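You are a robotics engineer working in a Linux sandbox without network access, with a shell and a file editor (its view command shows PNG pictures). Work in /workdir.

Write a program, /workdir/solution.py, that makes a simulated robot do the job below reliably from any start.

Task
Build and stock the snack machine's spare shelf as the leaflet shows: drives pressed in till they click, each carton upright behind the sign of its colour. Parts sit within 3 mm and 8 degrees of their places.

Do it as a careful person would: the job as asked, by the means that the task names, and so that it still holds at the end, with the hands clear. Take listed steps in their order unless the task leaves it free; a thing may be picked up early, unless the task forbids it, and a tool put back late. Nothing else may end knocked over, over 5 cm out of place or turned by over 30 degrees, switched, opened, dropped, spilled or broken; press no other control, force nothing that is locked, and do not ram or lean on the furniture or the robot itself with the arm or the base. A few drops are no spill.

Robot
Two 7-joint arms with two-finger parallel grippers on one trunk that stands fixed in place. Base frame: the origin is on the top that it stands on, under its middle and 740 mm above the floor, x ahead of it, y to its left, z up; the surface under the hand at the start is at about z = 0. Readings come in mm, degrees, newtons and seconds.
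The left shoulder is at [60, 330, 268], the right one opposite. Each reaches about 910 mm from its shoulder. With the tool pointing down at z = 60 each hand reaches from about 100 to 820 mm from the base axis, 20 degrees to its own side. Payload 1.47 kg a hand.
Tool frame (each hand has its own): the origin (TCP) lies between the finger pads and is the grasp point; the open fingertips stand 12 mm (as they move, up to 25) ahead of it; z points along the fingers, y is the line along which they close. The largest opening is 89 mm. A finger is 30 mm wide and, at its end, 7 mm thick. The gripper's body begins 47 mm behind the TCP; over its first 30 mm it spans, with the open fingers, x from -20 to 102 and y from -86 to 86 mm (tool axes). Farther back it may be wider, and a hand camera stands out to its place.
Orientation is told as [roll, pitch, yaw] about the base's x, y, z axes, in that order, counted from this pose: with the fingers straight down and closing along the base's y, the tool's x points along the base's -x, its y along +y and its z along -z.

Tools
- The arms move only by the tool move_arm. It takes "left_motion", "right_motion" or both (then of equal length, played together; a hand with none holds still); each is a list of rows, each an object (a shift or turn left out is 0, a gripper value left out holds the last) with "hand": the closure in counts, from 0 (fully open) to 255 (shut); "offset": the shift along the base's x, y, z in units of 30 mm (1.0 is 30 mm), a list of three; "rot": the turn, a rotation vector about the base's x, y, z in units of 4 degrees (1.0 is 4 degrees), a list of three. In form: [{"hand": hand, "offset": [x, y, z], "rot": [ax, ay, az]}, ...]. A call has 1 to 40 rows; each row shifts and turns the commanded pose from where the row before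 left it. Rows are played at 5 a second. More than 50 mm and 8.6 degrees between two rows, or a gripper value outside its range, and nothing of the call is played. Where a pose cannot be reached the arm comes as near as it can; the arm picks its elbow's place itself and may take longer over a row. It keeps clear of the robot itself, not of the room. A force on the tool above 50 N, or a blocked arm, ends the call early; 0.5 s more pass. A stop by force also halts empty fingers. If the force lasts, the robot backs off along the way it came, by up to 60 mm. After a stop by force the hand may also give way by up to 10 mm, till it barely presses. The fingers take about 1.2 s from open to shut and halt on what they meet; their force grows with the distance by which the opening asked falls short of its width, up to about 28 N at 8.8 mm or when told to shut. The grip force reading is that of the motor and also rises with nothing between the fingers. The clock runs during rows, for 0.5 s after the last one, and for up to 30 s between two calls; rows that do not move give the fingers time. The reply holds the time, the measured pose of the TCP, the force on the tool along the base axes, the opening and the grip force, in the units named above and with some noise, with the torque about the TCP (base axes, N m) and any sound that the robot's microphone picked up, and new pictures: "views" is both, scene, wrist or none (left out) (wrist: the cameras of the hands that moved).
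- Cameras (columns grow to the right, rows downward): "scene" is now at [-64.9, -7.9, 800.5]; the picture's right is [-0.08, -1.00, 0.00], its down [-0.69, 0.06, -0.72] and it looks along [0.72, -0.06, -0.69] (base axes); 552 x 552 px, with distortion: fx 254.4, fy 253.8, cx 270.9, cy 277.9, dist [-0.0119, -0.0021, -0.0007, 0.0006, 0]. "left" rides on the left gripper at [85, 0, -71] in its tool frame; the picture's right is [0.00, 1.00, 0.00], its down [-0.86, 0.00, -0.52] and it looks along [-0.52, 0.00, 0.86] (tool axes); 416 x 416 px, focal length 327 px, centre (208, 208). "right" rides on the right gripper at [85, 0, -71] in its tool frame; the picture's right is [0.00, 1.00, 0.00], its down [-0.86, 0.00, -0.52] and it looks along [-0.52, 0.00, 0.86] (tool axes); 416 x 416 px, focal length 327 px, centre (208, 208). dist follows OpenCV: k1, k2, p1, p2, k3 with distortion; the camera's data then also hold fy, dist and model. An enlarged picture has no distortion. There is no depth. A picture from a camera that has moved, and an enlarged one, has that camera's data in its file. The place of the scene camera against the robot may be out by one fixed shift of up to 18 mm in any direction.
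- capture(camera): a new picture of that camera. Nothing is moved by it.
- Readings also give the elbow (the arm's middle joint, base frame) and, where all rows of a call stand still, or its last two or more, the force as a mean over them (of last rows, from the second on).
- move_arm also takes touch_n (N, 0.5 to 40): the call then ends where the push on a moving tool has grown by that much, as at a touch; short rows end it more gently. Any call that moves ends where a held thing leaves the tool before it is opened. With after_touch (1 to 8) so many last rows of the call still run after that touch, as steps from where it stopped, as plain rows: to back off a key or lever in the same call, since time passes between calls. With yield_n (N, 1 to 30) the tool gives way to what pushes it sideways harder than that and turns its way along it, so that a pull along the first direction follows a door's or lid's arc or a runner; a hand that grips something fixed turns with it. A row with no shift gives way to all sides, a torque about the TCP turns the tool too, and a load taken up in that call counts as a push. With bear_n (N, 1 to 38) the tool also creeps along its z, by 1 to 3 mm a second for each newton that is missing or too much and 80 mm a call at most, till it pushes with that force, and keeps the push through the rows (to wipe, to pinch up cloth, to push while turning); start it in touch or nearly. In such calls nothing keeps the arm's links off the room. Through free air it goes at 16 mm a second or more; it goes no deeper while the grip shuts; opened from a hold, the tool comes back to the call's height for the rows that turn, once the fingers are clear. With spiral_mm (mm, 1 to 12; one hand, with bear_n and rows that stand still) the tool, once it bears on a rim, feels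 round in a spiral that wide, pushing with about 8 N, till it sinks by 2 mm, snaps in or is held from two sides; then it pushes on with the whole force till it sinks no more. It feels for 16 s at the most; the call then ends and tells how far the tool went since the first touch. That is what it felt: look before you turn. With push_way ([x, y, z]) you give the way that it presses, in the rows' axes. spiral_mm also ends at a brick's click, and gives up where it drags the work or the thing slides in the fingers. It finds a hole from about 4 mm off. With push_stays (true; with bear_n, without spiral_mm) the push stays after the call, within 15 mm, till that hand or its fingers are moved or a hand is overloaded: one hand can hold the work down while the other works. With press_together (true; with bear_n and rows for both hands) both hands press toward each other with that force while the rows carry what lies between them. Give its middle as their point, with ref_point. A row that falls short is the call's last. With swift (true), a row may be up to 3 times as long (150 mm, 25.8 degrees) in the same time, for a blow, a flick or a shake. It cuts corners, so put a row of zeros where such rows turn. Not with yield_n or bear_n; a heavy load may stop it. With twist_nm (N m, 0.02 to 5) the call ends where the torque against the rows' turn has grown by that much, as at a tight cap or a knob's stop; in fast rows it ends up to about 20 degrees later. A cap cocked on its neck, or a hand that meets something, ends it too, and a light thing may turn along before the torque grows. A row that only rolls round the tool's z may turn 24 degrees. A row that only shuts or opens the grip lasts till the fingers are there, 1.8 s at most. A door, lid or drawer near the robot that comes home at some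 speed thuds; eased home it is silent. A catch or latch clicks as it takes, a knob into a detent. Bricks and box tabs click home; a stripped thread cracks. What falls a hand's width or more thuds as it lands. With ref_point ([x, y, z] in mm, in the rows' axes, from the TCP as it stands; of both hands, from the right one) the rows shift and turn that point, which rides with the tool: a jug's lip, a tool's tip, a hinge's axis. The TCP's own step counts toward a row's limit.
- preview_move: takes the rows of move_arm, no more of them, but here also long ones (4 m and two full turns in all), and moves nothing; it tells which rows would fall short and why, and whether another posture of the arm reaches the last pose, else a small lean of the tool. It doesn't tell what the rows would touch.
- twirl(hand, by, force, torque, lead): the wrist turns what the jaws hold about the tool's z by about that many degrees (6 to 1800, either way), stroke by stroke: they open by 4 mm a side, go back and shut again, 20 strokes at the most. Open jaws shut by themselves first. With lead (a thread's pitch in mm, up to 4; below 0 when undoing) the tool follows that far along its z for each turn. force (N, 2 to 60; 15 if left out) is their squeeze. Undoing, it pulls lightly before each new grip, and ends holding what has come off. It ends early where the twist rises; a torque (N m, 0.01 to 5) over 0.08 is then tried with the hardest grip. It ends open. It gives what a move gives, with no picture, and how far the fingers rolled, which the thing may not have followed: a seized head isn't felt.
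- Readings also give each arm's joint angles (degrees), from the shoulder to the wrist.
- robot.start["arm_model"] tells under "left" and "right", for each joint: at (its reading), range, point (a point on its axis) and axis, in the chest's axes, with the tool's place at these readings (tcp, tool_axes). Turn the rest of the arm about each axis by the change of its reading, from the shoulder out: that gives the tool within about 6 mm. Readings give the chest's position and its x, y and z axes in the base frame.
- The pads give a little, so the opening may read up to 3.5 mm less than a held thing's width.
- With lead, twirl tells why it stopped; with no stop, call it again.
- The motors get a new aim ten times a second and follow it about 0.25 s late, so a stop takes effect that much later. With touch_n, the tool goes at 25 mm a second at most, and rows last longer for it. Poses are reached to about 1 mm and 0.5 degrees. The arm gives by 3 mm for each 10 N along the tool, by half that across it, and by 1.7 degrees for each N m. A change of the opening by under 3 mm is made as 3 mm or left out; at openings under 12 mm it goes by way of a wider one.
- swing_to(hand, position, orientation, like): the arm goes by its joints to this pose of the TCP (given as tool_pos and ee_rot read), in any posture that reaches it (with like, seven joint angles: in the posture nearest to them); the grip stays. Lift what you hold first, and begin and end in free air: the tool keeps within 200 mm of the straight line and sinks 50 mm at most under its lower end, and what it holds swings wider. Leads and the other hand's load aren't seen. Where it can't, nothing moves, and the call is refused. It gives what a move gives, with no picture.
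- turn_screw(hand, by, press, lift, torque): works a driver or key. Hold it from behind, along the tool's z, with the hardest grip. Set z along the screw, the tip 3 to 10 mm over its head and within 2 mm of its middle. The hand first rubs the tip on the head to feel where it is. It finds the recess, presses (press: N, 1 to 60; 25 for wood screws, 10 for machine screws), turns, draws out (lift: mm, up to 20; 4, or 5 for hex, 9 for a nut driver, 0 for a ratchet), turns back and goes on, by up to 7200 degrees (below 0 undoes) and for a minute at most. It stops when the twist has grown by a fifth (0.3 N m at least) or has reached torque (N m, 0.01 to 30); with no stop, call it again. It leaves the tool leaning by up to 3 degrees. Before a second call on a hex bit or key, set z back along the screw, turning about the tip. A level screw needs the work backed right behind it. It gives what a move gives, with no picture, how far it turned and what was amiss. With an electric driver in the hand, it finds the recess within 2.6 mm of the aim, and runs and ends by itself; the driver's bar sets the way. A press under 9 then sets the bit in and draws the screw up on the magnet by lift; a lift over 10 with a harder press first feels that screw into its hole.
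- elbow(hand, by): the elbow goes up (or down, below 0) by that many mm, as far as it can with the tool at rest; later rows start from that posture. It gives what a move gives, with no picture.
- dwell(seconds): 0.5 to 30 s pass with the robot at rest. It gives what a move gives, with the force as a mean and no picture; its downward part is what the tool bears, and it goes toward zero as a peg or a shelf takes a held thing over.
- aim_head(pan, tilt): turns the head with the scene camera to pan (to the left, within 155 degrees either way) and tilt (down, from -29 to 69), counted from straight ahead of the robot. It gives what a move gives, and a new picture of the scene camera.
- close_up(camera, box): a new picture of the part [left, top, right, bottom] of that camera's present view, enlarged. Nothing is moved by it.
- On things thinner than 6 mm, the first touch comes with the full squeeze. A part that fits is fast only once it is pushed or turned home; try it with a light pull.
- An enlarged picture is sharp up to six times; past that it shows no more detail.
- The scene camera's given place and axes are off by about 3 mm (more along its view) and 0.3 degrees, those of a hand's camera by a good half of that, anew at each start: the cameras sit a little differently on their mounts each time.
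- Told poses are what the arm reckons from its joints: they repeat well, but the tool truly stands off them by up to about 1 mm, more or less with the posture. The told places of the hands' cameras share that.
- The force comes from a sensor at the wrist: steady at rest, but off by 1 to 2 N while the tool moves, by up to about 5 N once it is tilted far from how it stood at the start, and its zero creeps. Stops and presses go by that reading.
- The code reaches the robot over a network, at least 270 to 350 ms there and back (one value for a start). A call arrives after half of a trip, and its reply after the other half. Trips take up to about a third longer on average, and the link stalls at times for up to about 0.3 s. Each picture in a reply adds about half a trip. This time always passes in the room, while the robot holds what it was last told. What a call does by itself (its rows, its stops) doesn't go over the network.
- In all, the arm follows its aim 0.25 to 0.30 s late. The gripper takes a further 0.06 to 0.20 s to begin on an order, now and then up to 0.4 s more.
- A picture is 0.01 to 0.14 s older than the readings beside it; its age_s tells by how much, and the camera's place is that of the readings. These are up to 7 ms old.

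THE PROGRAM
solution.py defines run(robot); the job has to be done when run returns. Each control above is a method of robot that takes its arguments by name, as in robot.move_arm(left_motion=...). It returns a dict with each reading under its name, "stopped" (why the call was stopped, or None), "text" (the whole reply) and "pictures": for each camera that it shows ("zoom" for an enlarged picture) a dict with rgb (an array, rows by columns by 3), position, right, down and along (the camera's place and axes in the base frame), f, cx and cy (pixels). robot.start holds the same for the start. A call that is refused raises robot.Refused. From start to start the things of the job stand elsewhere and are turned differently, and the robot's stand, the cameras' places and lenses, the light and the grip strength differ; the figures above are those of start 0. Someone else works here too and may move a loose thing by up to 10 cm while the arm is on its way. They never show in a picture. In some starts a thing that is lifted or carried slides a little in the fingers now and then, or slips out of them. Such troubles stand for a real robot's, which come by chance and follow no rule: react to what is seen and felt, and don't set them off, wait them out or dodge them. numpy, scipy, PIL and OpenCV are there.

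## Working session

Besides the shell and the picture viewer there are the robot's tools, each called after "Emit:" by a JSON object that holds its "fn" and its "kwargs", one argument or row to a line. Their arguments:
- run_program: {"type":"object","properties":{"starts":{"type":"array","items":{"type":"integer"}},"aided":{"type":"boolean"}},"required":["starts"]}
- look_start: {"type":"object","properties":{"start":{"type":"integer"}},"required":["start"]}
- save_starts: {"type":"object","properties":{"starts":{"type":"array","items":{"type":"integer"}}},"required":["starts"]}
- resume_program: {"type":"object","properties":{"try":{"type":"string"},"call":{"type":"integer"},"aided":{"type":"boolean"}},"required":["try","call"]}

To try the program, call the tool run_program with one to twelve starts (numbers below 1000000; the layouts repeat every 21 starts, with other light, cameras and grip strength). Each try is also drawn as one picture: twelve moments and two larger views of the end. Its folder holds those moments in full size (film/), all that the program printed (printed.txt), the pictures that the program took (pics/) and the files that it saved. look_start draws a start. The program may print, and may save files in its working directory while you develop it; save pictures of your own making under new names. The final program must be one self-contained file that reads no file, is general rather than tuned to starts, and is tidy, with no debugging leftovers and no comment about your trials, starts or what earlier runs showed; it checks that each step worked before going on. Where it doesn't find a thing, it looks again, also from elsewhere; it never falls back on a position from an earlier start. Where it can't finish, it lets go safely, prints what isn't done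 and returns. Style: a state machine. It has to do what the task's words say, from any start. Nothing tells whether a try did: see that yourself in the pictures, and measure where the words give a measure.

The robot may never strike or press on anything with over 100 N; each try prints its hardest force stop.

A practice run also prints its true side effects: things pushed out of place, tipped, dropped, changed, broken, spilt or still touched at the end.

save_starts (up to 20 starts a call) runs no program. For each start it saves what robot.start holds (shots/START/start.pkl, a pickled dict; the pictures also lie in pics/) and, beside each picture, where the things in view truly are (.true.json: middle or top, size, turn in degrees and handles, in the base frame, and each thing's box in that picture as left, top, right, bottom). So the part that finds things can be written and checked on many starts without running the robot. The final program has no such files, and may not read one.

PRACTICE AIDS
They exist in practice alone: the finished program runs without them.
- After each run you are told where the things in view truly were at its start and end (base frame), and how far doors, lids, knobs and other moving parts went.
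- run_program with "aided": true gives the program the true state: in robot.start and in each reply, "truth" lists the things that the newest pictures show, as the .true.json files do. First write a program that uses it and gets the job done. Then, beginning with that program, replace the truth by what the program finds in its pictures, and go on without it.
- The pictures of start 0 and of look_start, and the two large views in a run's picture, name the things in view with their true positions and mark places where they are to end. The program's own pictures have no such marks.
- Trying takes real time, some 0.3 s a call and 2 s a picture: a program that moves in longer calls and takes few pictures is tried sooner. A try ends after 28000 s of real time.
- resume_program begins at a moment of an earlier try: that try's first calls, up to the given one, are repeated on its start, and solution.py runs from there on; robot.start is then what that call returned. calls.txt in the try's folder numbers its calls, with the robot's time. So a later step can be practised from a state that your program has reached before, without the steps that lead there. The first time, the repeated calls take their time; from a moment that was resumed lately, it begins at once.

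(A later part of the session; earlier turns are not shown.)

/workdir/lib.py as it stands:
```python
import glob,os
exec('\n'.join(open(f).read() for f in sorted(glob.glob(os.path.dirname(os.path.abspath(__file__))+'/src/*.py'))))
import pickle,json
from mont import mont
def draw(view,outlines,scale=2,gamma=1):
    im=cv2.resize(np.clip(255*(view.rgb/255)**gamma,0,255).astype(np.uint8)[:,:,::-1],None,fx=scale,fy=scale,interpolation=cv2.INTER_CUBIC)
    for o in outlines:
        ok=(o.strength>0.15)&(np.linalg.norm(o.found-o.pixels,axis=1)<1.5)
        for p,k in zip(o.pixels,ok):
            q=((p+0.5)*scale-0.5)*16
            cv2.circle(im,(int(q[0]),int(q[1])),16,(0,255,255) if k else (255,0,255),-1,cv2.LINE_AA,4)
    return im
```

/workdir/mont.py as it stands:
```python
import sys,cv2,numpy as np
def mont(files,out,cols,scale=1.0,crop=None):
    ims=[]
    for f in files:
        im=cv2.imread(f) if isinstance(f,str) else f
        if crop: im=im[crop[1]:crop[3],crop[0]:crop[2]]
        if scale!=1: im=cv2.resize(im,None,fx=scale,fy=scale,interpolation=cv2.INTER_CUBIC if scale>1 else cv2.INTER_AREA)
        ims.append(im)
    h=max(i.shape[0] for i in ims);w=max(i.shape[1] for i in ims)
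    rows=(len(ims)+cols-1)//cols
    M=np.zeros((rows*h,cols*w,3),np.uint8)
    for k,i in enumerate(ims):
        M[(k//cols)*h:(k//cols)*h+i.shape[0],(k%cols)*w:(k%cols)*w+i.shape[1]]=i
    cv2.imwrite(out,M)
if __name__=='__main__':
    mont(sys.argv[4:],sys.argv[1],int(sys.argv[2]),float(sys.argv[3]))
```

```bash
cd /workdir && cat src/h_job.py; cat dev.py replay.py mk.sh
```

```text
# ---------------------------------------------------------------- the job

State = enum.Enum("State", "SURVEY READ_LEAFLET COUNT_PARTS CHOOSE SEARCH APPROACH GRASP CARRY_OVER ALIGN INSERT PRESS "
                           "RELEASE PRESS_HOME CHECK PUT_BACK LOST REVIEW FINISH DONE")


class Job:
    """The state machine: each state is a method that does one step, checks it and names the next state."""

    TRIES = 8  # takings of one part before it is given up
    DITHER = ((0, 0), (0, 0), (1.5, 0), (-1.5, 0), (0, 1.5), (0, -1.5))  # aims of one part's tries to go in

    def __init__(self, robot):
        self.cell = Cell(robot)
        self.lanes = None
        self.part, self.carry, self.origin, self.place, self.first_grip, self.witness = [None] * 6
        self.tries, self.misses = collections.Counter(), 0
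        self.shunned, self.given_up = collections.defaultdict(set), set()
        self.unclicked = set()

    def run(self):
        state = State.SURVEY
        while state is not State.DONE:
            state = getattr(self, state.name.lower())()

    @property
    def arm(self):
        return self.carry.arm

    def again(self, what, limit):
        """Count one more try of something; false once it has had its share."""
        self.tries[what] += 1
        return self.tries[what] <= limit

    def goal(self):
        return self.cell.deck.pose @ self.place if self.carry.final else self.carry.target

    def still_held(self):
        return self.arm.width > self.carry.hold.width - 3.5 and self.arm.width > 1.2

    # ---- getting to know the table

    def survey(self):
        cell = self.cell
        views = cell.overview()
        cell.spot_deck(views)
        cell.spot_leaflet()
        seen = cell.deck.pose
        if cell.calibrate_hand(cell.right) and cell.calibrate_hand(cell.left) and cell.calibrate_head(views, seen):
            cell.spot_trays(views)
            return State.READ_LEAFLET
        return State.SURVEY if self.again("survey", 3) else State.FINISH

    def read_leaflet(self):
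        cell, tries = self.cell, self.tries["leaflet"]
        panel = apply(cell.leaflet.pose @ BOARD, (np.mean(PLAN_PANEL[0]) - 70, np.mean(PLAN_PANEL[1]) + 50, 0))
        view = cell.look_at(cell.left, panel, 380 - 40 * tries, 180 - 20 * tries, -15)
        if view and fit(cell.leaflet, [view], [TABLE], LYING_FLAT, spans=(8, 5, 3)) > 0.2:
            self.lanes = read_lanes(view, cell.leaflet)
        if self.lanes:
            print("lanes from left to right:", ", ".join(self.lanes))
            return State.COUNT_PARTS
        cell.overview()
        cell.spot_leaflet()
        return State.READ_LEAFLET if self.again("leaflet", 3) else State.FINISH

    def count_parts(self):
        cell = self.cell
        for tray, distance, yaw in ((cell.rack, 330, 45), (cell.tray, 400, 90)):
            views = cell.look_round(tray.centre + 15 * Z, distance, yaw)
            fit(tray, views, [TABLE, cell.deck], LYING_FLAT, spans=(8, 4, 2))
            cell.refresh(views)
        return State.CHOOSE

    def search(self):
        if not self.cell.search(self.part) and not self.again((self.part, "search"), 1):
            self.given_up.add(self.part)
        return State.CHOOSE

    # ---- choosing what to do next

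    def places_for(self, part):
        places = PLACES[part.kind.name]
        if part.colour in self.lanes:
            places = [places[self.lanes.index(part.colour)]]
        taken = [other.place[:3, 3] for other in self.cell.parts if other.place is not None]
        return [place @ flip for place in places for flip in part.kind.flips
                if all(np.linalg.norm(place[:3, 3] - spot) > 5 for spot in taken)]

    def planner(self, part):
        cell = self.cell
        spots = sorted(itertools.product(range(350, 661, 30), range(-520, 581, 30)),
                       key=lambda spot: math.dist(spot, part.centre[:2]) + math.dist(spot, cell.deck.centre[:2]))
        goals = [cell.deck.pose @ place for place in self.places_for(part)]
        return Planner(part, cell.arms, cell.bodies(part), cell.leaflet, goals, spots, self.shunned[part])

    def choose(self):
        todo = [part for part in self.cell.parts if part.place is None and part not in self.given_up]
        if not todo:
            return State.REVIEW
        step = min(todo, key=lambda part: BUILD_ORDER.index(part.kind.name)).kind
        todo = [part for part in todo if part.kind is step]
        self.part = next((part for part in todo if part.pose is None), None)
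        if self.part:
            return State.SEARCH
        planners = [self.planner(part) for part in todo]
        for carries, limit in ((1, Planner.GOOD_ENOUGH), (3, math.inf)):
            plans = [(planner.part, planner.plan(planner.part.pose, carries)) for planner in planners]
            plans = [(part, carry) for part, carry in plans if carry and carry.cost < limit]
            if plans:
                self.part, self.carry = min(plans, key=lambda plan: plan[1].cost)
                self.place = inverse(self.cell.deck.pose) @ self.carry.target
                return State.APPROACH
        self.part = todo[0]
        self.part.lose()
        self.shunned[self.part].clear()
        if not self.again((self.part, "plan"), 2):
            self.given_up.add(self.part)
        return State.CHOOSE

    # ---- taking a part

    def approach(self):
        """Hover over the part and see that it still lies as planned."""
        cell, arm, part = self.cell, self.arm, self.part
        if not self.again((part, "approach"), 3 * self.TRIES) or self.tries[part] >= self.TRIES:
            self.given_up.add(part)
            return State.CHOOSE
        planned = part.pose
        tool = planned @ self.carry.hold.tool
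        cell.travel(arm, cell.aloft(arm, shifted(tool, 35 * way_out(tool))), self.carry.take_opening)
        if not cell.confirm(part, cell.views_of(part, arm)):
            part.lose()
            return State.CHOOSE
        moved = np.linalg.norm(part.vertices - apply(planned, part.shape.vertices), axis=1).max()
        return State.CHOOSE if moved > 5 else State.GRASP

    def withdraw(self):
        """Lift the open fingers off a part."""
        arm = self.arm
        clear = shifted(arm.aim, 35 * way_out(arm.aim))
        arm.follow(straight(arm.aim, clear, 12) + straight(clear, self.cell.aloft(arm, clear), 30))

    def grasp(self):
        cell, arm, part, hold = self.cell, self.arm, self.part, self.carry.hold
        self.tries[part] += 1
        tool = part.pose @ hold.tool
        near = shifted(tool, 35 * way_out(tool))
        arm.move(shifted(near, Z * max(0, arm.aim[2, 3] - near[2, 3])))
        if arm.follow(straight(arm.aim, near, 5) + straight(near, tool, 5), touch_n=4)["stopped"] or not arm.is_at(tool, 3):
            self.shunned[part].add(hold)
        else:
            arm.set_opening(0)
            if self.still_held() and arm.width < hold.width + 3:
                off = difference(inverse(arm.pose) @ part.pose, inverse(hold.tool), np.eye(4))
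                arm.held, arm.grip = part, nudged(np.eye(4), off * (1, 0, 1, 0, 1, 0)) @ inverse(hold.tool)
                self.origin, self.first_grip, self.misses = part.pose, arm.grip, 0
                return State.CARRY_OVER
            arm.set_opening(self.carry.take_opening)
        self.withdraw()
        part.lose()
        return State.CHOOSE

    def carry_over(self):
        """Lift the part out and bring it over its goal."""
        cell, arm = self.cell, self.arm
        arm.move(shifted(arm.aim, 15 * Z), 5)
        if self.still_held():
            cell.travel(arm, cell.aloft(arm, self.goal() @ inverse(arm.grip)))
        self.witness = cell.post_witness(arm, self.goal()) if self.part.kind.thin and self.still_held() else None
        return State.ALIGN if self.still_held() else State.LOST

    # ---- putting it down

    def align(self):
        """Measure the part against its goal, first from high up and then from just over the rim."""
        cell, arm, part = self.cell, self.arm, self.part
        rise = part.kind.rim + 8 if self.carry.final else 25
        for _ in range(4):
            views = cell.views_of(part, arm, self.witness)
            if not self.still_held():
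                return State.LOST
            if self.carry.final and not cell.follow_deck(views[:1]):
                return State.CARRY_OVER if self.again("deck", 6) and cell.find_deck() else State.PUT_BACK
            cell.sight_load(arm, views, self.first_grip)
            hover = shifted(self.goal() @ inverse(arm.grip), Z * rise)
            if arm.is_at(hover, 4):
                return State.INSERT
            arm.move(shifted(hover, Z * max(0, arm.aim[2, 3] - hover[2, 3])))
            if arm.move(hover, 5, touch_n=4)["stopped"] and self.still_held():
                arm.move(shifted(arm.aim, 15 * Z))
        return State.PUT_BACK

    def insert(self):
        arm, part, final = self.arm, self.part, self.carry.final
        aside = self.cell.deck.pose[:3, :2] @ self.DITHER[self.misses]
        seat = shifted(self.goal() @ inverse(arm.grip), aside)
        arm.aim, self.cell.sounds = arm.pose, ""
        arm.move(shifted(seat, Z * (arm.aim[2, 3] - seat[2, 3])))
        arm.move(shifted(seat, -Z * 6), 2.5, touch_n=8 if final else 3)
        if not self.still_held():
            return State.LOST
        if arm.pose[2, 3] - seat[2, 3] < (4 if final else 10):
            return State.PRESS if final and part.kind.name == "drive" else State.RELEASE
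        arm.move(shifted(seat, Z * (max(arm.pose[2, 3] - seat[2, 3], part.kind.rim) + 8)), 5)
        self.misses += 1
        return State.ALIGN if self.misses < len(self.DITHER) else State.PUT_BACK

    def clicked(self):
        """Whether the last that was heard of a drive was its snapping in."""
        return self.cell.sounds.rfind("snap") > self.cell.sounds.rfind("pop")

    def press(self):
        """Push the drive home while it is still in the fingers."""
        self.arm.follow([self.arm.aim] * 8, bear_n=22, push_way=[0, 0, -1])
        return State.RELEASE

    def release(self):
        arm, part = self.arm, self.part
        arm.set_opening(self.carry.leave_opening)
        arm.held, arm.aim, part.pose = None, arm.pose, self.goal()
        part.place = self.place if self.carry.final else None
        self.withdraw()
        return State.CHECK

    def press_home(self):
        """Press on a drive's top with shut fingers, harder each time, till it clicks."""
        cell, arm, part = self.cell, self.arm, self.part
        top = frame(apply(part.pose, Z * (part.shape.high[2] + tip_length(0))), arm.aim[:3, :3])
        cell.travel(arm, shifted(top, 15 * Z), 0)
        arm.move(shifted(top, -5 * Z), 2.5, touch_n=4)
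        for force in (24, 31, 38):
            if not self.clicked():
                arm.follow([arm.aim] * 8, bear_n=force, push_way=[0, 0, -1])
        arm.move(shifted(top, 60 * Z), 20)
        if not self.clicked():
            self.unclicked.add(part)
        return State.CHOOSE

    def check(self):
        cell, part = self.cell, self.part
        views = cell.views_of(part, self.arm, self.witness)
        if not self.carry.final:
            if not cell.confirm(part, views):
                part.lose()
            return State.CHOOSE
        cell.follow_deck(views[:1])
        if not cell.sits_right(part, views) and not cell.sits_right(part, cell.look_round(part.centre, 230, 45)):
            part.lose()
            return State.CHOOSE
        print(part.name, "is in its place")
        return State.PRESS_HOME if part.kind.name == "drive" and not self.clicked() else State.CHOOSE

    def put_back(self):
        """Return a part that won't go in to where it was taken from."""
        if self.carry.target is self.origin:
            return State.RELEASE
        self.shunned[self.part].add(self.carry.hold)
        self.carry.target, self.carry.final, self.carry.leave_opening = self.origin, False, self.carry.take_opening
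        self.misses = 0
        return State.CARRY_OVER

    def lost(self):
        arm, part = self.arm, self.part
        print(part.name, "slipped out of the fingers")
        arm.held = None
        self.withdraw()
        part.lose()
        return State.CHOOSE

    # ---- the end

    def review(self):
        """Look the whole shelf over; what isn't in its place any more is done again."""
        cell = self.cell
        views = cell.look_round(cell.deck.centre + 30 * Z, 330, 45)
        cell.follow_deck(views)
        wrong = [part for part in cell.parts if part.place is not None and not cell.sits_right(part, views)
                 and not cell.sits_right(part, cell.look_round(part.centre, 230, 90))]
        for part in wrong:
            part.lose()
        return State.CHOOSE if wrong and self.again("review", 2) else State.FINISH

    def finish(self):
        for arm in self.cell.arms:
            self.cell.park(arm)
        faults = [f"{part.name} is not in its place" for part in self.cell.parts if part.place is None]
        faults += ["a drive did not click" for _ in self.unclicked]
        print("not done: " + "; ".join(faults) if faults else "the shelf is built and stocked")
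        return State.DONE


def run(robot):
    Job(robot).run()


# ---- development logging
import pickle, time, traceback
np.set_printoptions(suppress=True, precision=1, linewidth=200)
_J = []; _n = [0, 0]; _LOG = []; _REC = []; _TR = {}
def _say(*a): _LOG.append('[%.0f #%d] ' % (_J[0].cell.readings['time'], _n[0]) + ' '.join(map(str, a)))
def _r(v): return np.round(np.asarray(v, float), 2).tolist()
_K = (1, 1, 1, 57, 57, 57)
_call = Cell.call
def _c(self, name, **k):
    r = _call(self, name, **k); _n[0] += 1; _n[1] += len(r.get('pictures') or {})
    if r.get('truth'): _TR['now'] = _TR.get('now', [])[-60:] + [(_n[0], t) for t in r['truth']]
    if r.get('stopped') and 'as was asked' not in str(r['stopped']) or r.get('heard'): _say('  !', name, str(r.get('stopped'))[:120], '|', r.get('heard'))
    return r
Cell.call = _c
def _true(p):
    c = [t for n, t in _TR.get('now', []) if n >= _n[0] - 2 and p.kind.name in t['name'] and (p.colour in t['name'] or len(p.kind.shapes) == 1)]
    if not c: return ''
    t = min(c, key=lambda t: np.linalg.norm(t['centre'] - p.centre)); e = p.centre - t['centre']
    return f" | err {e @ p.pose[:3, :3]} tilt {t.get('tilt')} yaw {t.get('yaw')}" if np.linalg.norm(e) < 40 else ' | none near'
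_vi = View.__init__
def _v(self, *a, **k): _vi(self, *a, **k); self.serial = _n[1]
View.__init__ = _v
_follow = Arm.follow
def _f(self, poses, opening=None, **k):
    r = _follow(self, poses, opening, **k)
    e = difference(self.pose, poses[-1], frame(poses[-1][:3, 3])) * _K
    if r['stopped'] and 'as was asked' in r['stopped']: _say('  touch', self.side, 'at', self.pose[:3, 3], 'short', e[:3], 'F', self.read('force'), 'T', _r(self.read('wrist_torque')))
    elif np.abs(e).max() > 2.5 and 'bear_n' not in k: _say('  SHORT', self.side, e, self.read('joint angles'), self.read('force'), [l for l in r['text'].split('\n') if not l.startswith(('left', 'right', 'chest', 'head', 'time'))])
    return r
Arm.follow = _f
def _state(c): return [(b.pose, getattr(b, 'place', None)) for b in [c.deck, c.leaflet, c.tray, c.rack] + c.parts]
def _vm(v): return (v.serial, v.told, v.camera.mount, v.camera.gain, v.f, v.middle, [('hand' if b.shape is HAND else next(w for w in range(90) if finger_shape(w) is b.shape), b.pose) for b in v.extra])
def _wrap(cls, name, show):
    f = getattr(cls, name)
    def g(self, *a, **k):
        vs = next((x for x in a if isinstance(x, list) and x and isinstance(x[0], View)), [])
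        p = a[0].held if a and isinstance(a[0], Arm) else a[0] if a and isinstance(a[0], Part) else None
        _REC.append(dict(name=name, call=_n[0], views=[_vm(v) for v in vs], state=_state(self), part=self.parts.index(p) if p in self.parts else None,
                         tool=a[0].pose if a and isinstance(a[0], Arm) else None, more=[x for x in a if isinstance(x, np.ndarray)], truth=[t for n, t in _TR.get('now', []) if n >= _n[0] - 2]))
        i = len(_REC) - 1; pre = show(self, a, None, None); r = f(self, *a, **k); _say('  ', name, 'r%d' % i, show(self, a, r, pre)); return r
    setattr(cls, name, g)
_fit = fit; _last = []
def fit(*a, **k):
    r = _fit(*a, **k); _last[:] = [round(r, 2), a[0].pose]; return r
_fwd = Cell.fit_with_deck
def _w(self, part, *a):
    r = _fwd(self, part, *a); _last[:] = [round(r, 2), part.pose, _true(part)]; return r
Cell.fit_with_deck = _w
_cal = calibrate
def calibrate(*a, **k):
    r = _cal(*a, **k); _say('   calibrate %.2f' % r, difference(a[0].mount, np.eye(4), np.eye(4)) * _K, a[3].pose[:2, 3]); return r
_wrap(Cell, 'sight_load', lambda s, a, r, pre: 0 if pre is None else
      f"{r:.2f} n{len(a[1])} grip {difference(a[0].grip, inverse(_J[0].carry.hold.tool), np.eye(4)) * _K} deck {s.deck.pose[:2, 3]} {yaw_of(s.deck.pose):.2f}{_last[2]}")
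_wrap(Cell, 'follow_deck', lambda s, a, r, pre: 0 if pre is None else f"{r} {_last[0]} {s.deck.pose[:2, 3]} {yaw_of(s.deck.pose):.2f}")
_wrap(Cell, 'confirm', lambda s, a, r, pre: a[0].pose if pre is None else
      f"{a[0].name} {r} {_last[0]} {a[0].centre} moved {difference(_last[1], pre, frame(a[0].centre)) * _K}{_true(a[0])}")
_wrap(Cell, 'sits_right', lambda s, a, r, pre: 0 if pre is None else
      f"{a[0].name} {r} {_last[0]} off {difference(_last[1], a[0].pose, a[0].pose @ frame(a[0].shape.centre)) * _K}{_true(a[0])}")
_wrap(Cell, 'refresh', lambda s, a, r, pre: [p.pose is None for p in s.parts] if pre is None else
      'found ' + '; '.join(f"{p.name} {p.centre} {'' if p.pose[2, 2] > .99 else p.pose[2, :3].round(2).tolist()}" for p, m in zip(s.parts, pre) if m and p.pose is not None)
      + ' | missing ' + ','.join(p.name for p in s.parts if p.pose is None))
_print = print
def print(*a): _say('=', *a)
def _save():
    open('log.txt', 'w').write('\n'.join(_LOG) + '\n'); pickle.dump(_REC, open('rec.pkl', 'wb'))
def _run(self):
    _J.append(self); state = State.SURVEY; seen = collections.Counter()
    try:
      while state is not State.DONE:
        t = time.process_time(); nxt = getattr(self, state.name.lower())(); c = self.carry; extra = ''; seen[state.name] += 1
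        if nxt is State.APPROACH:
            extra = f"{self.part.name} {self.part.centre} {c.arm.side} to {'place' if c.final else 'stage'} {c.target[:3, 3]} cost {c.cost:.1f} w{c.hold.width} open {c.take_opening}/{c.leave_opening} tilt {tilt_of(self.part.pose @ c.hold.tool):.0f}/{tilt_of(c.target @ c.hold.tool):.0f} tcp {c.hold.tool[:3, 3]}"
        if state in (State.INSERT, State.PRESS) and c.arm.held:
            extra = f"off seat {c.arm.pose[:3, 3] - (self.goal() @ inverse(c.arm.grip))[:3, 3]} F {c.arm.read('force')}"
        if state in (State.GRASP, State.CARRY_OVER): extra = f"width {c.arm.width} F {c.arm.read('force')} grip {c.arm.read('grasp_force')}"
        _say(state.name, '>', nxt.name, extra, 'cpu %.0f' % (time.process_time() - t))
        state = nxt
        if self.cell.readings['time'] > 2400: _say('= DEV TIME LIMIT'); break
    except Exception: _say('= CRASH', traceback.format_exc()); _print(traceback.format_exc()[-600:])
    _save(); _print([l for l in _LOG if '] = ' in l][-1], {k: v for k, v in seen.items() if k in ('SURVEY', 'SEARCH', 'GRASP', 'INSERT', 'PUT_BACK', 'LOST', 'PRESS_HOME')})
Job.run = _run
from lib import *
np.set_printoptions(suppress=True,precision=1,linewidth=200)
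_K=(1,1,1,57,57,57)
class _R: pass
def recs(run): return pickle.load(open(f'/workdir/runs/{run}/rec.pkl','rb'))
def replay(run,i,R=None):
    r=(R or recs(run))[i]
    files=sorted(glob.glob(f'/workdir/runs/{run}/pics/*.png'),key=lambda f:int(os.path.basename(f).split('_')[0]))[2:]
    rb=_R(); rb.start=pickle.load(open('/workdir/shots/1/start.pkl','rb')); c=Cell(rb)
    for b,(pose,place) in zip([c.deck,c.leaflet,c.tray,c.rack]+c.parts,r['state']):
        b.pose=pose
        if isinstance(b,Part): b.place=place
    vs=[]
    for serial,told,mount,gain,f,mid,extra in r['views']:
        cam=Camera(); cam.mount=mount; cam.gain=gain
        vs.append(View(dict(rgb=cv2.imread(files[serial])[:,:,::-1],f=f,cx=mid[0]+.5,cy=mid[1]+.5),cam,told,[Body(HAND if w=='hand' else finger_shape(w),p) for w,p in extra]))
    return c,(None if r['part'] is None else c.parts[r['part']]),vs,r
def show(c,bodies,vs,size=560,span=2.5):
    return [cv2.resize(draw(v,[Outline(v,b,c.scenery(),3).search(span) for b in bodies],2,.8),(size,size),interpolation=cv2.INTER_AREA) for v in vs]
#!/bin/bash
cat src/*.py $1 > solution.py
```

```bash
cd /workdir && ls runs runs/012_start7 && cat lib.py | head -60 && cut -c1-230 runs/012_start7/log.txt | head -70
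```

```text
runs:
002_start1
003_start0
004_start0
005_start0
006_start0
007_start0
008_start12
008_start14
008_start15
008_start2
009_start1
009_start10
009_start11
009_start13
009_start18
009_start3
009_start4
009_start5
009_start6
009_start7
009_start8
009_start9
010_start1
011_start1
011_start3
011_start4
012_start11
012_start14
012_start2
012_start3
012_start5
012_start7

runs/012_start7:
calls.txt
film
film.png
log.txt
pics
printed.txt
rec.pkl
solution.py
import glob,os
exec('\n'.join(open(f).read() for f in sorted(glob.glob(os.path.dirname(os.path.abspath(__file__))+'/src/*.py'))))
import pickle,json
from mont import mont
def draw(view,outlines,scale=2,gamma=1):
    im=cv2.resize(np.clip(255*(view.rgb/255)**gamma,0,255).astype(np.uint8)[:,:,::-1],None,fx=scale,fy=scale,interpolation=cv2.INTER_CUBIC)
    for o in outlines:
        ok=(o.strength>0.15)&(np.linalg.norm(o.found-o.pixels,axis=1)<1.5)
        for p,k in zip(o.pixels,ok):
            q=((p+0.5)*scale-0.5)*16
            cv2.circle(im,(int(q[0]),int(q[1])),16,(0,255,255) if k else (255,0,255),-1,cv2.LINE_AA,4)
    return im
[27 #12]    calibrate 0.89 [ 0.9  1.  -0.3 -0.2 -0.2 -0.2] [523.5  31.4]
[46 #19]    calibrate 0.90 [ 1.9  0.1  1.8 -0.3 -0.2 -0.1] [523.8  31.3]
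[46 #19]    calibrate 0.91 [-10.6   2.5   9.6   0.   -0.1   0. ] [523.8  31.3]
[46 #19] SURVEY > READ_LEAFLET  cpu 4
[54 #21] = lanes from left to right: blue, red, green
[54 #21] READ_LEAFLET > COUNT_PARTS  cpu 0
[66 #26]    confirm r1 divider True 0.98 [ 419.8 -184.3   32. ] moved [ 0.  -0.1 -0.   0.1  0.   0. ] | err [-0.2  0.7 -0. ] tilt 0 yaw 90.0
[66 #26]    confirm r2 divider True 0.38 [ 419.8 -244.2   32. ] moved [ 0.   0.1 -0.  -0.1  0.   0.3] | err [-0.2  0.8 -0. ] tilt 0 yaw 90.0
[66 #26]    confirm r3 divider True 0.7 [ 419.8 -304.3   32. ] moved [-0.  0. -0.  0. -0.  0.] | err [-0.2  0.7 -0. ] tilt 0 yaw 90.0
[66 #26]    confirm r4 divider True 0.96 [ 419.8 -364.3   32. ] moved [ 0.   0.  -0.  -0.   0.   0.1] | err [-0.2  0.7 -0. ] tilt 0 yaw 90.0
[66 #26]    confirm r5 guard True 0.98 [ 539.8 -274.3   25. ] moved [ 0.  -0.  -0.  -0.   0.1  0. ] | err [ 0.7  0.2 -0. ] tilt 0 yaw 90.0
[66 #26]    confirm r6 blue sign True 0.72 [ 599.9 -189.4   22. ] moved [ 0.1  0.  -0.   0.   0.1  0. ] | err [ 0.6  0.1 -0. ] tilt 0 yaw 90.0
[66 #26]    confirm r7 green sign True 0.61 [ 599.8 -274.4   22. ] moved [ 0.1 -0.  -0.   0.   0.1 -0.1] | err [ 0.6  0.2 -0. ] tilt 0 yaw 90.0
[66 #26]    confirm r8 red sign True 0.74 [ 599.8 -359.4   22. ] moved [ 0.  0. -0.  0.  0. -0.] | err [ 0.6  0.3 -0. ] tilt 0 yaw 90.0
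[66 #26]    refresh r0 found divider [ 419.8 -184.3   32. ] ; divider [ 419.8 -244.2   32. ] ; divider [ 419.8 -304.3   32. ] ; divider [ 419.8 -364.3   32. ] ; guard [ 539.8 -274.3   25. ] ; red sign [ 599.8 -359.4   22. ] ; gree
[95 #31]    refresh r9 found drive [604.2 330.   23. ] [0.0, 1.0, 0.0]; drive [590.  250.   27.5] ; drive [590.1 420.1  27.5] ; pusher [495.9 431.4  36.9] ; pusher [466.5 335.   39.1] ; pusher [463.8 253.2  39.1] ; red carton [394
[95 #31] COUNT_PARTS > CHOOSE  cpu 23
[95 #31] CHOOSE > APPROACH drive [590.  250.   27.5] left to place [587.2  41.2   6.6] cost 0.4 w30 open 46/42 tilt 0/0 tcp [ 0.   0.  38.4] cpu 1
[104 #34]    confirm r10 drive True 0.76 [590.2 250.4  27.5] moved [ 0.2  0.4 -0.5  0.  -0.   0.7] | err [ 0.4 -0.2 -0.5] tilt 0 yaw 90.0
[104 #34] APPROACH > GRASP  cpu 0
[112 #37] GRASP > CARRY_OVER width 30.0 F [ 0.1 -0.1  0.5] grip 27.9 cpu 0
[118 #39] CARRY_OVER > ALIGN width 30.0 F [-0.1 -0.1 -0.8] grip 28.3 cpu 0
[119 #41]    follow_deck r11 True 0.93 [523.3  31.2] -81.07
[119 #41]    sight_load r12 0.82 n2 grip [ 0.4 -0.   0.8  0.1  0.3  0.3] deck [523.2  31.1] -81.00 | err [-0.9 -0.3 -0.3] tilt 0 yaw 99.0
[128 #45]    follow_deck r13 True 0.9 [523.4  31.2] -81.08
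[128 #45]    sight_load r14 0.68 n2 grip [ 0.4 -0.   0.1  0.2  0.1  0.1] deck [523.4  31.2] -81.07 | err [ 0.3 -0.4 -0.4] tilt 1 yaw 99.0
[128 #45] ALIGN > INSERT  cpu 1
[133 #47]   touch left at [587.2  41.4  46.1] short [ 0.5 -0.2  7. ] F [-0.5 -0.1  0.8] T [0.01, -0.04, 0.0]
[133 #47] INSERT > PRESS off seat [ 0.5 -0.2  1. ] F [-0.5 -0.1  0.8] cpu 0
[136 #48]   ! move_arm None | snap
[136 #48] PRESS > RELEASE off seat [0.4 0.  0.1] F [-11.8   6.6  21.7] cpu 0
[139 #50]   SHORT left [ -0.4   0.8 -13.1  -0.    0.1   0. ] [ 21.3  30.7   9.1  91.6  -5.4  58.3 -49.1] [ 0.  -0.2  0.2] []
[139 #50] RELEASE > CHECK  cpu 0
[140 #52]    follow_deck r15 True 0.92 [523.6  31.1] -81.03
[140 #52]    sits_right r16 drive True 0.92 off [ 0.2  0.5  0.   1.5  0.  -0. ] | err [ 0.1 -0.  -0.9] tilt 0 yaw 99.0
[140 #52] = drive is in its place
[140 #52] CHECK > CHOOSE  cpu 0
[140 #52] CHOOSE > APPROACH drive [590.1 420.1  27.5] left to place [600.2 -42.9   6.6] cost 0.4 w30 open 46/42 tilt 0/0 tcp [ 0.   0.  38.4] cpu 0
[148 #55]    confirm r17 drive True 0.94 [590.  420.3  27.5] moved [-0.1  0.2 -0.9  0.  -0.   0.9] | none near
[148 #55] APPROACH > GRASP  cpu 0
[157 #58] GRASP > CARRY_OVER width 30.0 F [-0.2 -0.1  0.6] grip 28.3 cpu 0
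[162 #60] CARRY_OVER > ALIGN width 30.0 F [ 0.   0.2 -0.3] grip 28.1 cpu 0
[163 #62]    follow_deck r18 True 0.8 [523.9  31.2] -81.13
[163 #62]    sight_load r19 0.95 n2 grip [ 0.4 -0.   1.3 -0.1 -0.3  0.4] deck [523.8  31.2] -81.07 | none near
[171 #66]    follow_deck r20 True 0.95 [523.6  31.6] -81.08
[171 #66]    sight_load r21 0.88 n2 grip [ 0.1  0.   1.3 -0.1  0.   0.1] deck [523.6  31.5] -81.08 | none near
[171 #66] ALIGN > INSERT  cpu 1
[177 #68]   touch left at [600.8 -42.8  47.5] short [ 0.6 -0.1  7.2] F [-0.5  0.4  0.9] T [-0.04, 0.01, 0.0]
[177 #68] INSERT > PRESS off seat [ 0.6 -0.1  1.2] F [-0.5  0.4  0.9] cpu 0
[179 #69]   ! move_arm None | snap
[179 #69] PRESS > RELEASE off seat [ 0.3 -0.1 -0.3] F [-12.5   8.1  21.4] cpu 0
[184 #71]   SHORT left [ -0.3   0.1 -13.1   0.    0.    0. ] [ 42.9  43.4 -12.7  71.4   9.5  66.5 128.8] [-0.2  0.  -0.1] []
[184 #71] RELEASE > CHECK  cpu 0
[185 #73]    follow_deck r22 True 0.78 [523.4  31.3] -81.07
[185 #73]    sits_right r23 drive True 0.94 off [ 0.2  0.5  0.1  1.6  0.3 -0.1] | none near
[185 #73] = drive is in its place
[185 #73] CHECK > CHOOSE  cpu 1
[185 #73] CHOOSE > APPROACH drive [604.2 330.   23. ] left to stage [590. 290.   8.] cost 6.5 w44 open 60/56 tilt 40/50 tcp [ 0.  19.5 33.3] cpu 4
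[194 #76]    confirm r24 drive True 0.91 [604.3 330.4  23. ] moved [ 0.1  0.4 -0.6  0.  -0.   0.6] | none near
[194 #76] APPROACH > GRASP  cpu 0
[204 #79] GRASP > CARRY_OVER width 44.0 F [-0.5 -0.1  0.2] grip 27.7 cpu 0
[209 #81] CARRY_OVER > ALIGN width 44.0 F [ 0.   0.1 -0.8] grip 27.4 cpu 0
[210 #83]    sight_load r25 0.66 n2 grip [-2.4  0.   2.8  0.   1.  -0.1] deck [523.4  31.3] -81.06 | none near
[217 #87]    sight_load r26 0.34 n2 grip [ 0.8 -0.   0.5  0.  -6.3  0. ] deck [523.4  31.3] -81.06 | none near
[222 #91]    sight_load r27 0.32 n2 grip [ 1.3 -0.   0.1  0.  -6.8 -0. ] deck [523.4  31.3] -81.06 | none near
[222 #91] ALIGN > INSERT  cpu 1
[227 #93]   touch left at [590.  269.7  41.7] short [-0.  -0.   7.4] F [ 0.1 -0.1 -0.1] T [0.02, 0.0, 0.03]
[227 #93] INSERT > RELEASE off seat [-0.  -0.   1.4] F [ 0.1 -0.1 -0.1] cpu 0
[230 #95] RELEASE > CHECK  cpu 0
[231 #97]    confirm r28 drive False 0.27 [590.  290.   27.5] moved [-0.4  0.8 -1.7 -8.5  1.3  2.2] | none near
```

View /workdir/start0/pics/000_scene.png

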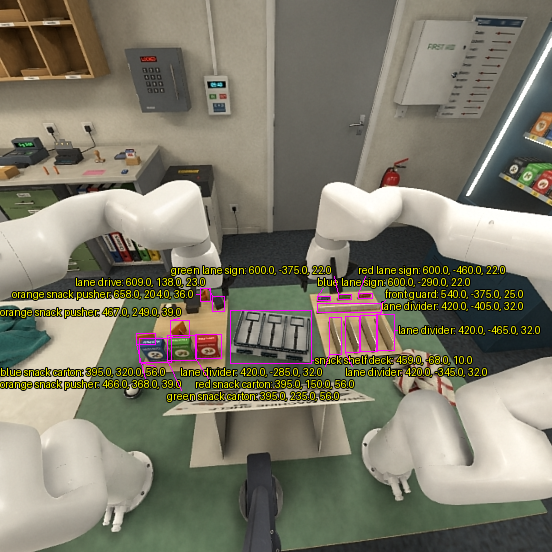

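```bash
cd /workdir && sed -n 45,52p runs/012_start7/calls.txt | cut -c1-600; ls runs/012_start7/pics | head -8; ls runs/012_start7/pics | wc -l; cat runs/012_start7/printed.txt | cut -c1-300 | tail -5
```

```text
45 128.2 s close_up
46 130.2 s move_arm
47 133.1 s move_arm
48 135.5 s move_arm
49 137.2 s move_arm
50 139.3 s move_arm
51 140.4 s move_arm
52 140.9 s close_up
000_left.json
000_left.png
000_right.json
000_right.png
000_scene.json
000_scene.png
004_scene.json
004_scene.png
394
[997 #461] = the shelf is built and stocked {'SURVEY': 1, 'GRASP': 18, 'INSERT': 19, 'SEARCH': 1}
```

```bash
cd /workdir && for s in 2 3 5 7 11 14; do echo == $s; grep -E "False|  ! |SHORT|PUT_BACK|LOST" runs/012_start$s/log.txt | grep -v snap | grep -v "SHORT left \[ *-*0\.[0-9] *-*0\.[0-9]* *-1[0-9]" | cut -c1-170 | head -14; done
```

```text
== 2
[655 #299]   SHORT right [ 0.6  0.3  3.9 -0.3 -0.2  0.1] [ 17.7  38.2   5.3  92.6  -4.1  49.6 -64.5] [-1.5 -0.6  4.8] []
[659 #301]   SHORT right [-0.3 -0.8 -4.3  0.   0.   0. ] [ 17.1  31.2   6.2  88.9  -3.6  60.4 -64.9] [ 0.2 -0.5 -0.2] []
[660 #302]   SHORT right [-0.6 -0.3 -2.6  0.   0.   0. ] [ 17.1  31.1   6.2  88.9  -3.6  60.5 -64.9] [ 0.1 -0.7  0.3] []
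[660 #304]    sits_right r91 divider False 0.95 off [ 0.6 -0.4 -3.6 -0.2 -0.4 -0.2] | err [-0.2  0.2 -0.3] tilt 0 yaw 179.0
[675 #309]    sits_right r92 divider False 0.98 off [ 0.8 -0.5 -9.   0.1  0.3 -0. ] | err [ 0.2  0.4 -0.3] tilt 0 yaw 179.0
[684 #313]    confirm r94 divider False 0.3 [ 420.3 -284.7   32. ] moved [ 0. -0. -0. -0.  0.  0.] | none near
[684 #313]    confirm r95 divider False 0.1 [ 420.3 -344.7   32. ] moved [ 0. -0. -0.  0.  0. -0.] | none near
[684 #313]    confirm r96 divider False 0.0 [ 420.3 -404.7   32. ] moved [-0.  0. -0.  0.  0.  0.] | none near
[684 #313]    confirm r97 divider False 0.0 [ 420.3 -464.7   32. ] moved [-0.  0. -0.  0.  0.  0.] | none near
[693 #317]    confirm r99 divider False 0.21 [ 420.3 -284.7   32. ] moved [-0. -0.  0.  0. -0. -0.] | none near
[693 #317]    confirm r100 divider False 0.1 [ 420.3 -344.7   32. ] moved [-0.  0. -0. -0. -0.  0.] | none near
[693 #317]    confirm r101 divider False 0.0 [ 420.3 -404.7   32. ] moved [-0.  0. -0.  0.  0.  0.] | none near
[693 #317]    confirm r102 divider False 0.0 [ 420.3 -464.7   32. ] moved [-0.  0. -0.  0.  0.  0.] | none near
[703 #321]    confirm r104 divider False 0.24 [ 420.3 -284.7   32. ] moved [ 0.  -0.1  0.   0.  -0.   0. ] | none near
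== 3
[208 #81] ALIGN > PUT_BACK  cpu 3
[208 #81] PUT_BACK > CARRY_OVER  cpu 0
[217 #86]   SHORT right [-1.6 -4.3 -1.3  5.2  0.3  0.4] [ 41.3  66.4   1.4  24.3   0.2  88.4 131.3] [-0.2 -0.3 -1.3] []
[222 #87]   SHORT right [-0.5 -2.7  2.   4.2  0.3  0.3] [ 41.7  64.3   0.6  41.3   0.2  74.1 131.4] [-0.2  0.2 -0.5] []
[223 #88]   SHORT right [-0.7 -2.5  0.7  3.4  0.3  0.2] [ 41.7  64.3   0.6  41.4   0.2  74.1 131.4] [ 0.1  0.3 -0.6] []
[234 #95]   SHORT right [-2.2  0.2 -4.1  0.7 -0.1  0.4] [ 45.2  73.8  -9.6  24.7   7.2  83.5 130.8] [-0.3  0.2 -0.6] []
[235 #96]   SHORT right [-2.6  0.1 -3.   0.8 -0.2  0.4] [ 44.7  76.6  -9.6  19.2   7.3  86.1 131.1] [-0.2  0.  -0.2] []
[236 #97]   SHORT right [-1.8 -1.1 -3.1  0.5 -0.1  0.3] [ 44.4  77.7  -9.6  17.1   7.3  87.1 131.1] [-0.1 -0.1 -0.9] []
[239 #99]   SHORT right [-2.5 -1.8 -2.6  0.9 -0.2  0.4] [ 44.1  78.8  -9.6  14.9   7.4  88.1 131.2] [ 0.1  0.1 -1.1] []
[240 #100]   SHORT right [-2.6 -1.8 -2.5  0.8 -0.2  0.4] [ 44.2  78.8  -9.6  14.9   7.3  88.1 131.2] [ 0.2  0.1 -1.1] []
[243 #103]   SHORT right [-2.7 -1.6 -0.4 -0.  -0.2 -0.2] [ 44.7  76.6  -9.8  19.1   7.1  86.5 131.6] [ 0.2  0.6 -0.8] []
[250 #108]   SHORT right [-2.  -1.8 -5.7 -0.1 -0.2 -0.1] [ 44.3  74.7  -6.2  23.    3.6  84.5 132. ] [ 0.   0.1 -1. ] []
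[251 #109]   SHORT right [-2.9 -2.6 -2.9  0.  -0.2 -0.1] [ 43.9  77.9  -5.4  16.6   2.9  87.6 132.3] [ 0.1  0.2 -1. ] []
[267 #121]   SHORT right [-3.1 -2.  -5.6  0.4  0.1 -0.1] [ 43.8  75.4  -4.3  21.6   2.   85.3 132.4] [ 0.2  0.2 -0.7] []
== 5
[125 #34]    confirm r10 drive False 0.11 [728.3 239.4  15. ] moved [ 5.4 -0.4  0.1  0.   0.  -0.5] | none near
[134 #38]    confirm r12 drive False 0.07 [721.  179.6  17.7] moved [-3.8  1.3  0.4 -5.4 -0.5 -1.3] | none near
[134 #38]    confirm r13 drive False 0.07 [720.8 121.   17.6] moved [ 0.7  4.1 -0.5 -2.6 -3.7  0.3] | none near
[280 #104]   SHORT left [-1.   0.2 -9.7 -0.1 -0.  -0. ] [  18.7    9.5   24.1  123.2   -5.8   47.8 -130.1] [ 0.   0.4 -0.5] []
[379 #154]   ! move_arm stopped in row 5 (left hand): the held thing left the tool; the commanded pose is now the measured one | thud
[379 #154]   SHORT left [141.6 148.6   4.3  10.4  12.9 116.9] [-2.5 43.4 26.7 62.3 -9.2 88.7 52.5] [-0.3  1.1 -0.3] ['heard: thud', 'stopped in row 5 (left hand): the hel
[379 #154] CARRY_OVER > LOST width 0.0 F [-0.3  1.1 -0.3] grip 22.9 cpu 0
[381 #155] LOST > CHOOSE  cpu 0
[535 #223]   SHORT right [0.9 0.3 4.  0.  0.7 0.2] [ 45.3  29.8  -2.1 107.3   0.9  42.   38.9] [ 0.5 -1.   7. ] []
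[539 #225]   SHORT right [-1.3 -0.5 -4.1 -0.2 -0.7 -0.3] [ 45.7  21.   -2.3 104.5  -0.2  53.2  40.1] [ 0.4 -0.1 -0.1] []
[540 #226]   SHORT right [-1.  -0.3 -3.4 -0.1 -0.5 -0.2] [ 45.7  21.1  -2.3 104.5  -0.2  53.3  40.1] [ 0.4 -0.1  0.1] []
[551 #230]   SHORT right [ 0.4  0.1 -2.5 -0.1 -0.3 -0.2] [ 22.8 -15.6 -24.9 146.8  -9.2  47.4   5.2] [ 0.3  0.1 -0.2] []
[704 #309]    sits_right r114 divider False 0.96 off [ 0.5 -0.1 -3.3  1.4 -0.1 -0. ] | err [-0.7  0.2 -0.4] tilt 0 yaw 94.0
[836 #367]    confirm r130 red sign False 0.18 [ 600.  -460.2   22. ] moved [ 0.1 -0.1 -0.   0.   0.1  0.3] | err [-0.2 -0.  -0. ] tilt 0 yaw 90.0
== 7
[231 #97]    confirm r28 drive False 0.27 [590.  290.   27.5] moved [-0.4  0.8 -1.7 -8.5  1.3  2.2] | none near
[399 #178]   SHORT left [ 0.6 -0.5  5.2 -0.  -0.2 -0.3] [ 28.9  30.   10.1 105.3   3.2  38.  133.2] [-2.7  0.9  6.6] []
[403 #180]   SHORT left [-1.2  0.6 -4.8  0.  -0.1  0. ] [ 28.7  23.6  10.1 102.9   4.   46.8 133.5] [-0.5  0.1  0.3] []
[404 #181]   SHORT left [-0.8  0.3 -3.9 -0.   0.  -0. ] [ 28.7  23.6  10.1 102.8   4.   46.8 133.5] [-0.4 -0.1  0.3] []
[411 #183]   SHORT left [ 0.5  1.1 -2.7  0.   0.   0.4] [  8.5 -21.  -19.2 113.6  -6.8  86.3 -38.7] [-0.3 -0.1  0.4] []
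[412 #184]   SHORT left [ 0.7  0.6 -3.1  0.   0.1  0.4] [  8.5 -20.9 -19.1 113.6  -6.8  86.4 -38.5] [-0.3  0.   0.4] []
[454 #203]   SHORT right [ 0.9  0.2  4.  -0.2  0.  -0.1] [ 56.   42.5 -19.4  88.3  16.4  51.9  22.4] [-1.5 -1.7  6.2] []
[458 #205]   SHORT right [-0.5 -0.6 -3.8  0.  -0.1  0. ] [ 56.4  35.2 -20.6  84.7  13.   62.4  24.4] [ 0.2  0.3 -0.1] []
[459 #206]   SHORT right [-0.6 -0.1 -3.5 -0.   0.   0. ] [ 56.3  35.3 -20.6  84.6  13.1  62.5  24.4] [ 0.2  0.1 -0.2] []
[471 #211]   SHORT right [-0.6 -0.6 -2.8  0.3 -0.2 -0.1] [ 42.8 -17.9 -38.7 146.6 -14.5  48.3  15.4] [ 0.3  0.1 -0.1] []
[972 #455]    sits_right r147 divider False 0.83 off [ 1.9  2.7  0.7 -1.9  2.4  0. ] | err [-0.3 -0.6 -0.3] tilt 0 yaw 99.0
== 11
[145 #50]   SHORT left [  0.    0.3 -11.2   0.   -0.1  -0. ] [ 28.7  28.5  -2.9  94.4   1.4  57.1 -60.3] [0.1 0.4 0. ] []
[567 #243]   SHORT right [ 0.3  0.6  3.1 -0.2 -0.1 -0.1] [ 21.4  38.2  17.8  95.4 -14.3  48.9  41. ] [-0.2  0.3  3.4] []
[632 #274]    sits_right r80 divider False 0.97 off [-0.2  0.5 -3.3  0.6 -0.  -0.1] | err [ 0.5  0.6 -0.3] tilt 0 yaw 94.0
[755 #332]    confirm r96 red sign False 0.15 [ 600.1 -408.5   22. ] moved [ 0.2 -0.2  0.   0.   0.1 -0.3] | err [ 1.5 -0.1 -0. ] tilt 0 yaw 90.0
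[817 #364]    confirm r107 blue sign False 0.24 [ 600.5 -238.6   22. ] moved [ 0.2 -0.2  0.   0.   0.1 -0.3] | err [ 1.4 -0.5 -0. ] tilt 0 yaw 90.0
[831 #371]    confirm r111 blue sign False 0.25 [ 600.4 -238.5   22. ] moved [ 0.3 -0.2  0.   0.   0.1 -0.3] | err [ 1.5 -0.4 -0. ] tilt 0 yaw 90.0
[845 #378]    confirm r115 blue sign False 0.27 [ 600.4 -238.5   22. ] moved [ 0.2 -0.2  0.   0.   0.1 -0.2] | err [ 1.5 -0.4 -0. ] tilt 0 yaw 90.0
[906 #410]    confirm r126 green sign False 0.25 [ 600.4 -323.4   22. ] moved [ 0.3 -0.2  0.   0.   0.2  0.1] | err [ 1.6 -0.4 -0. ] tilt 0 yaw 90.0
[924 #417]    confirm r129 green sign False 0.26 [ 600.3 -323.5   22. ] moved [ 0.2 -0.3  0.   0.   0.   0.2] | err [ 1.5 -0.3 -0. ] tilt 0 yaw 90.0
[942 #424]    confirm r132 green sign False 0.19 [ 600.3 -323.5   22. ] moved [ 0.3 -0.2  0.   0.   0.2  0.3] | err [ 1.5 -0.3 -0. ] tilt 0 yaw 90.0
[959 #431]    confirm r135 green sign False 0.13 [ 600.3 -323.5   22. ] moved [ 0.3 -0.2  0.   0.   0.3  0.2] | err [ 1.5 -0.3 -0. ] tilt 0 yaw 90.0
[976 #438]    confirm r138 green sign False 0.19 [ 600.3 -323.5   22. ] moved [ 0.3 -0.2  0.   0.   0.4 -0. ] | err [ 1.5 -0.3 -0. ] tilt 0 yaw 90.0
[994 #445]    confirm r141 green sign False 0.22 [ 600.3 -323.5   22. ] moved [ 0.3 -0.2  0.   0.   0.2  0.3] | err [ 1.5 -0.3 -0. ] tilt 0 yaw 90.0
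[1011 #452]    confirm r144 green sign False 0.29 [ 600.3 -323.5   22. ] moved [ 0.3 -0.2  0.   0.   0.3  0.3] | err [ 1.5 -0.3 -0. ] tilt 0 yaw 90.0
== 14
[178 #71]   SHORT left [ -0.6   1.  -11.    0.   -0.1  -0. ] [ 30.4  23.    6.7 103.4  -3.1  53.6  46.9] [-0.2 -0.3 -0.1] []
[316 #137]    confirm r41 pusher False 0.0 [529.  245.1  39.1] moved [ 0.  0. -0.  0.  0.  0.] | none near
[401 #177]   SHORT left [ 0.8 -0.2  5.2 -0.1  0.  -0.2] [ 35.8  61.3   5.7  50.9   1.7  61.2 136.1] [-0.9  0.8  6.1] []
[405 #179]   SHORT left [-1.3  0.3 -5.1  0.   0.   0. ] [ 36.2  58.4   5.4  44.4   2.   70.6 136.7] [-0.2 -0.6 -0.2] []
[557 #251]   SHORT right [ 0.4 -0.5  3.2  0.2  0.1  0.1] [ 13.   28.5  -0.1 109.2   1.3  42.3   3.3] [-1.7 -0.7  5.8] []
[561 #253]   SHORT right [-0.8 -0.  -3.   0.  -0.1 -0. ] [ 12.8  19.9  -0.1 105.7   1.   54.3   3.5] [-0.2 -0.1  0. ] []
[562 #254]   SHORT right [-0.4 -0.  -2.6 -0.   0.  -0. ] [ 12.8  19.9  -0.1 105.7   1.   54.4   3.5] [ 0.  -0.2 -0.4] []
[562 #256]    sits_right r81 divider False 0.95 off [ 0.4  0.5 -3.3  1.7 -0.2  0. ] | err [-1.   0.6 -0.4] tilt 0 yaw 99.0
[787 #354]    confirm r113 red sign False 0.27 [ 600.  -459.9   22. ] moved [ 0.  -0.  -0.  -0.   0.   0.1] | err [ 0.1 -0.  -0. ] tilt 0 yaw 90.0
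[807 #361]    confirm r117 red sign False 0.21 [ 600.1 -459.9   22. ] moved [ 0.   0.1 -0.  -0.  -0.  -0.2] | err [ 0.1 -0.1 -0. ] tilt 0 yaw 90.0
[823 #368]    confirm r121 red sign False 0.21 [ 600.1 -459.9   22. ] moved [ 0.   0.1 -0.  -0.  -0.  -0. ] | err [ 0.1 -0.1 -0. ] tilt 0 yaw 90.0
[839 #375]    confirm r125 red sign False 0.18 [ 600.1 -459.9   22. ] moved [ 0. -0. -0.  0.  0. -0.] | err [ 0.1 -0.1 -0. ] tilt 0 yaw 90.0
[858 #382]    confirm r129 red sign False 0.23 [ 600.1 -459.9   22. ] moved [ 0.2  0.  -0.  -0.   0.3  0.1] | err [ 0.1 -0.1 -0. ] tilt 0 yaw 90.0
[878 #389]    confirm r133 red sign False 0.22 [ 600.1 -459.9   22. ] moved [ 0.1  0.  -0.   0.   0.1  0.3] | err [ 0.1 -0.1 -0. ] tilt 0 yaw 90.0
```

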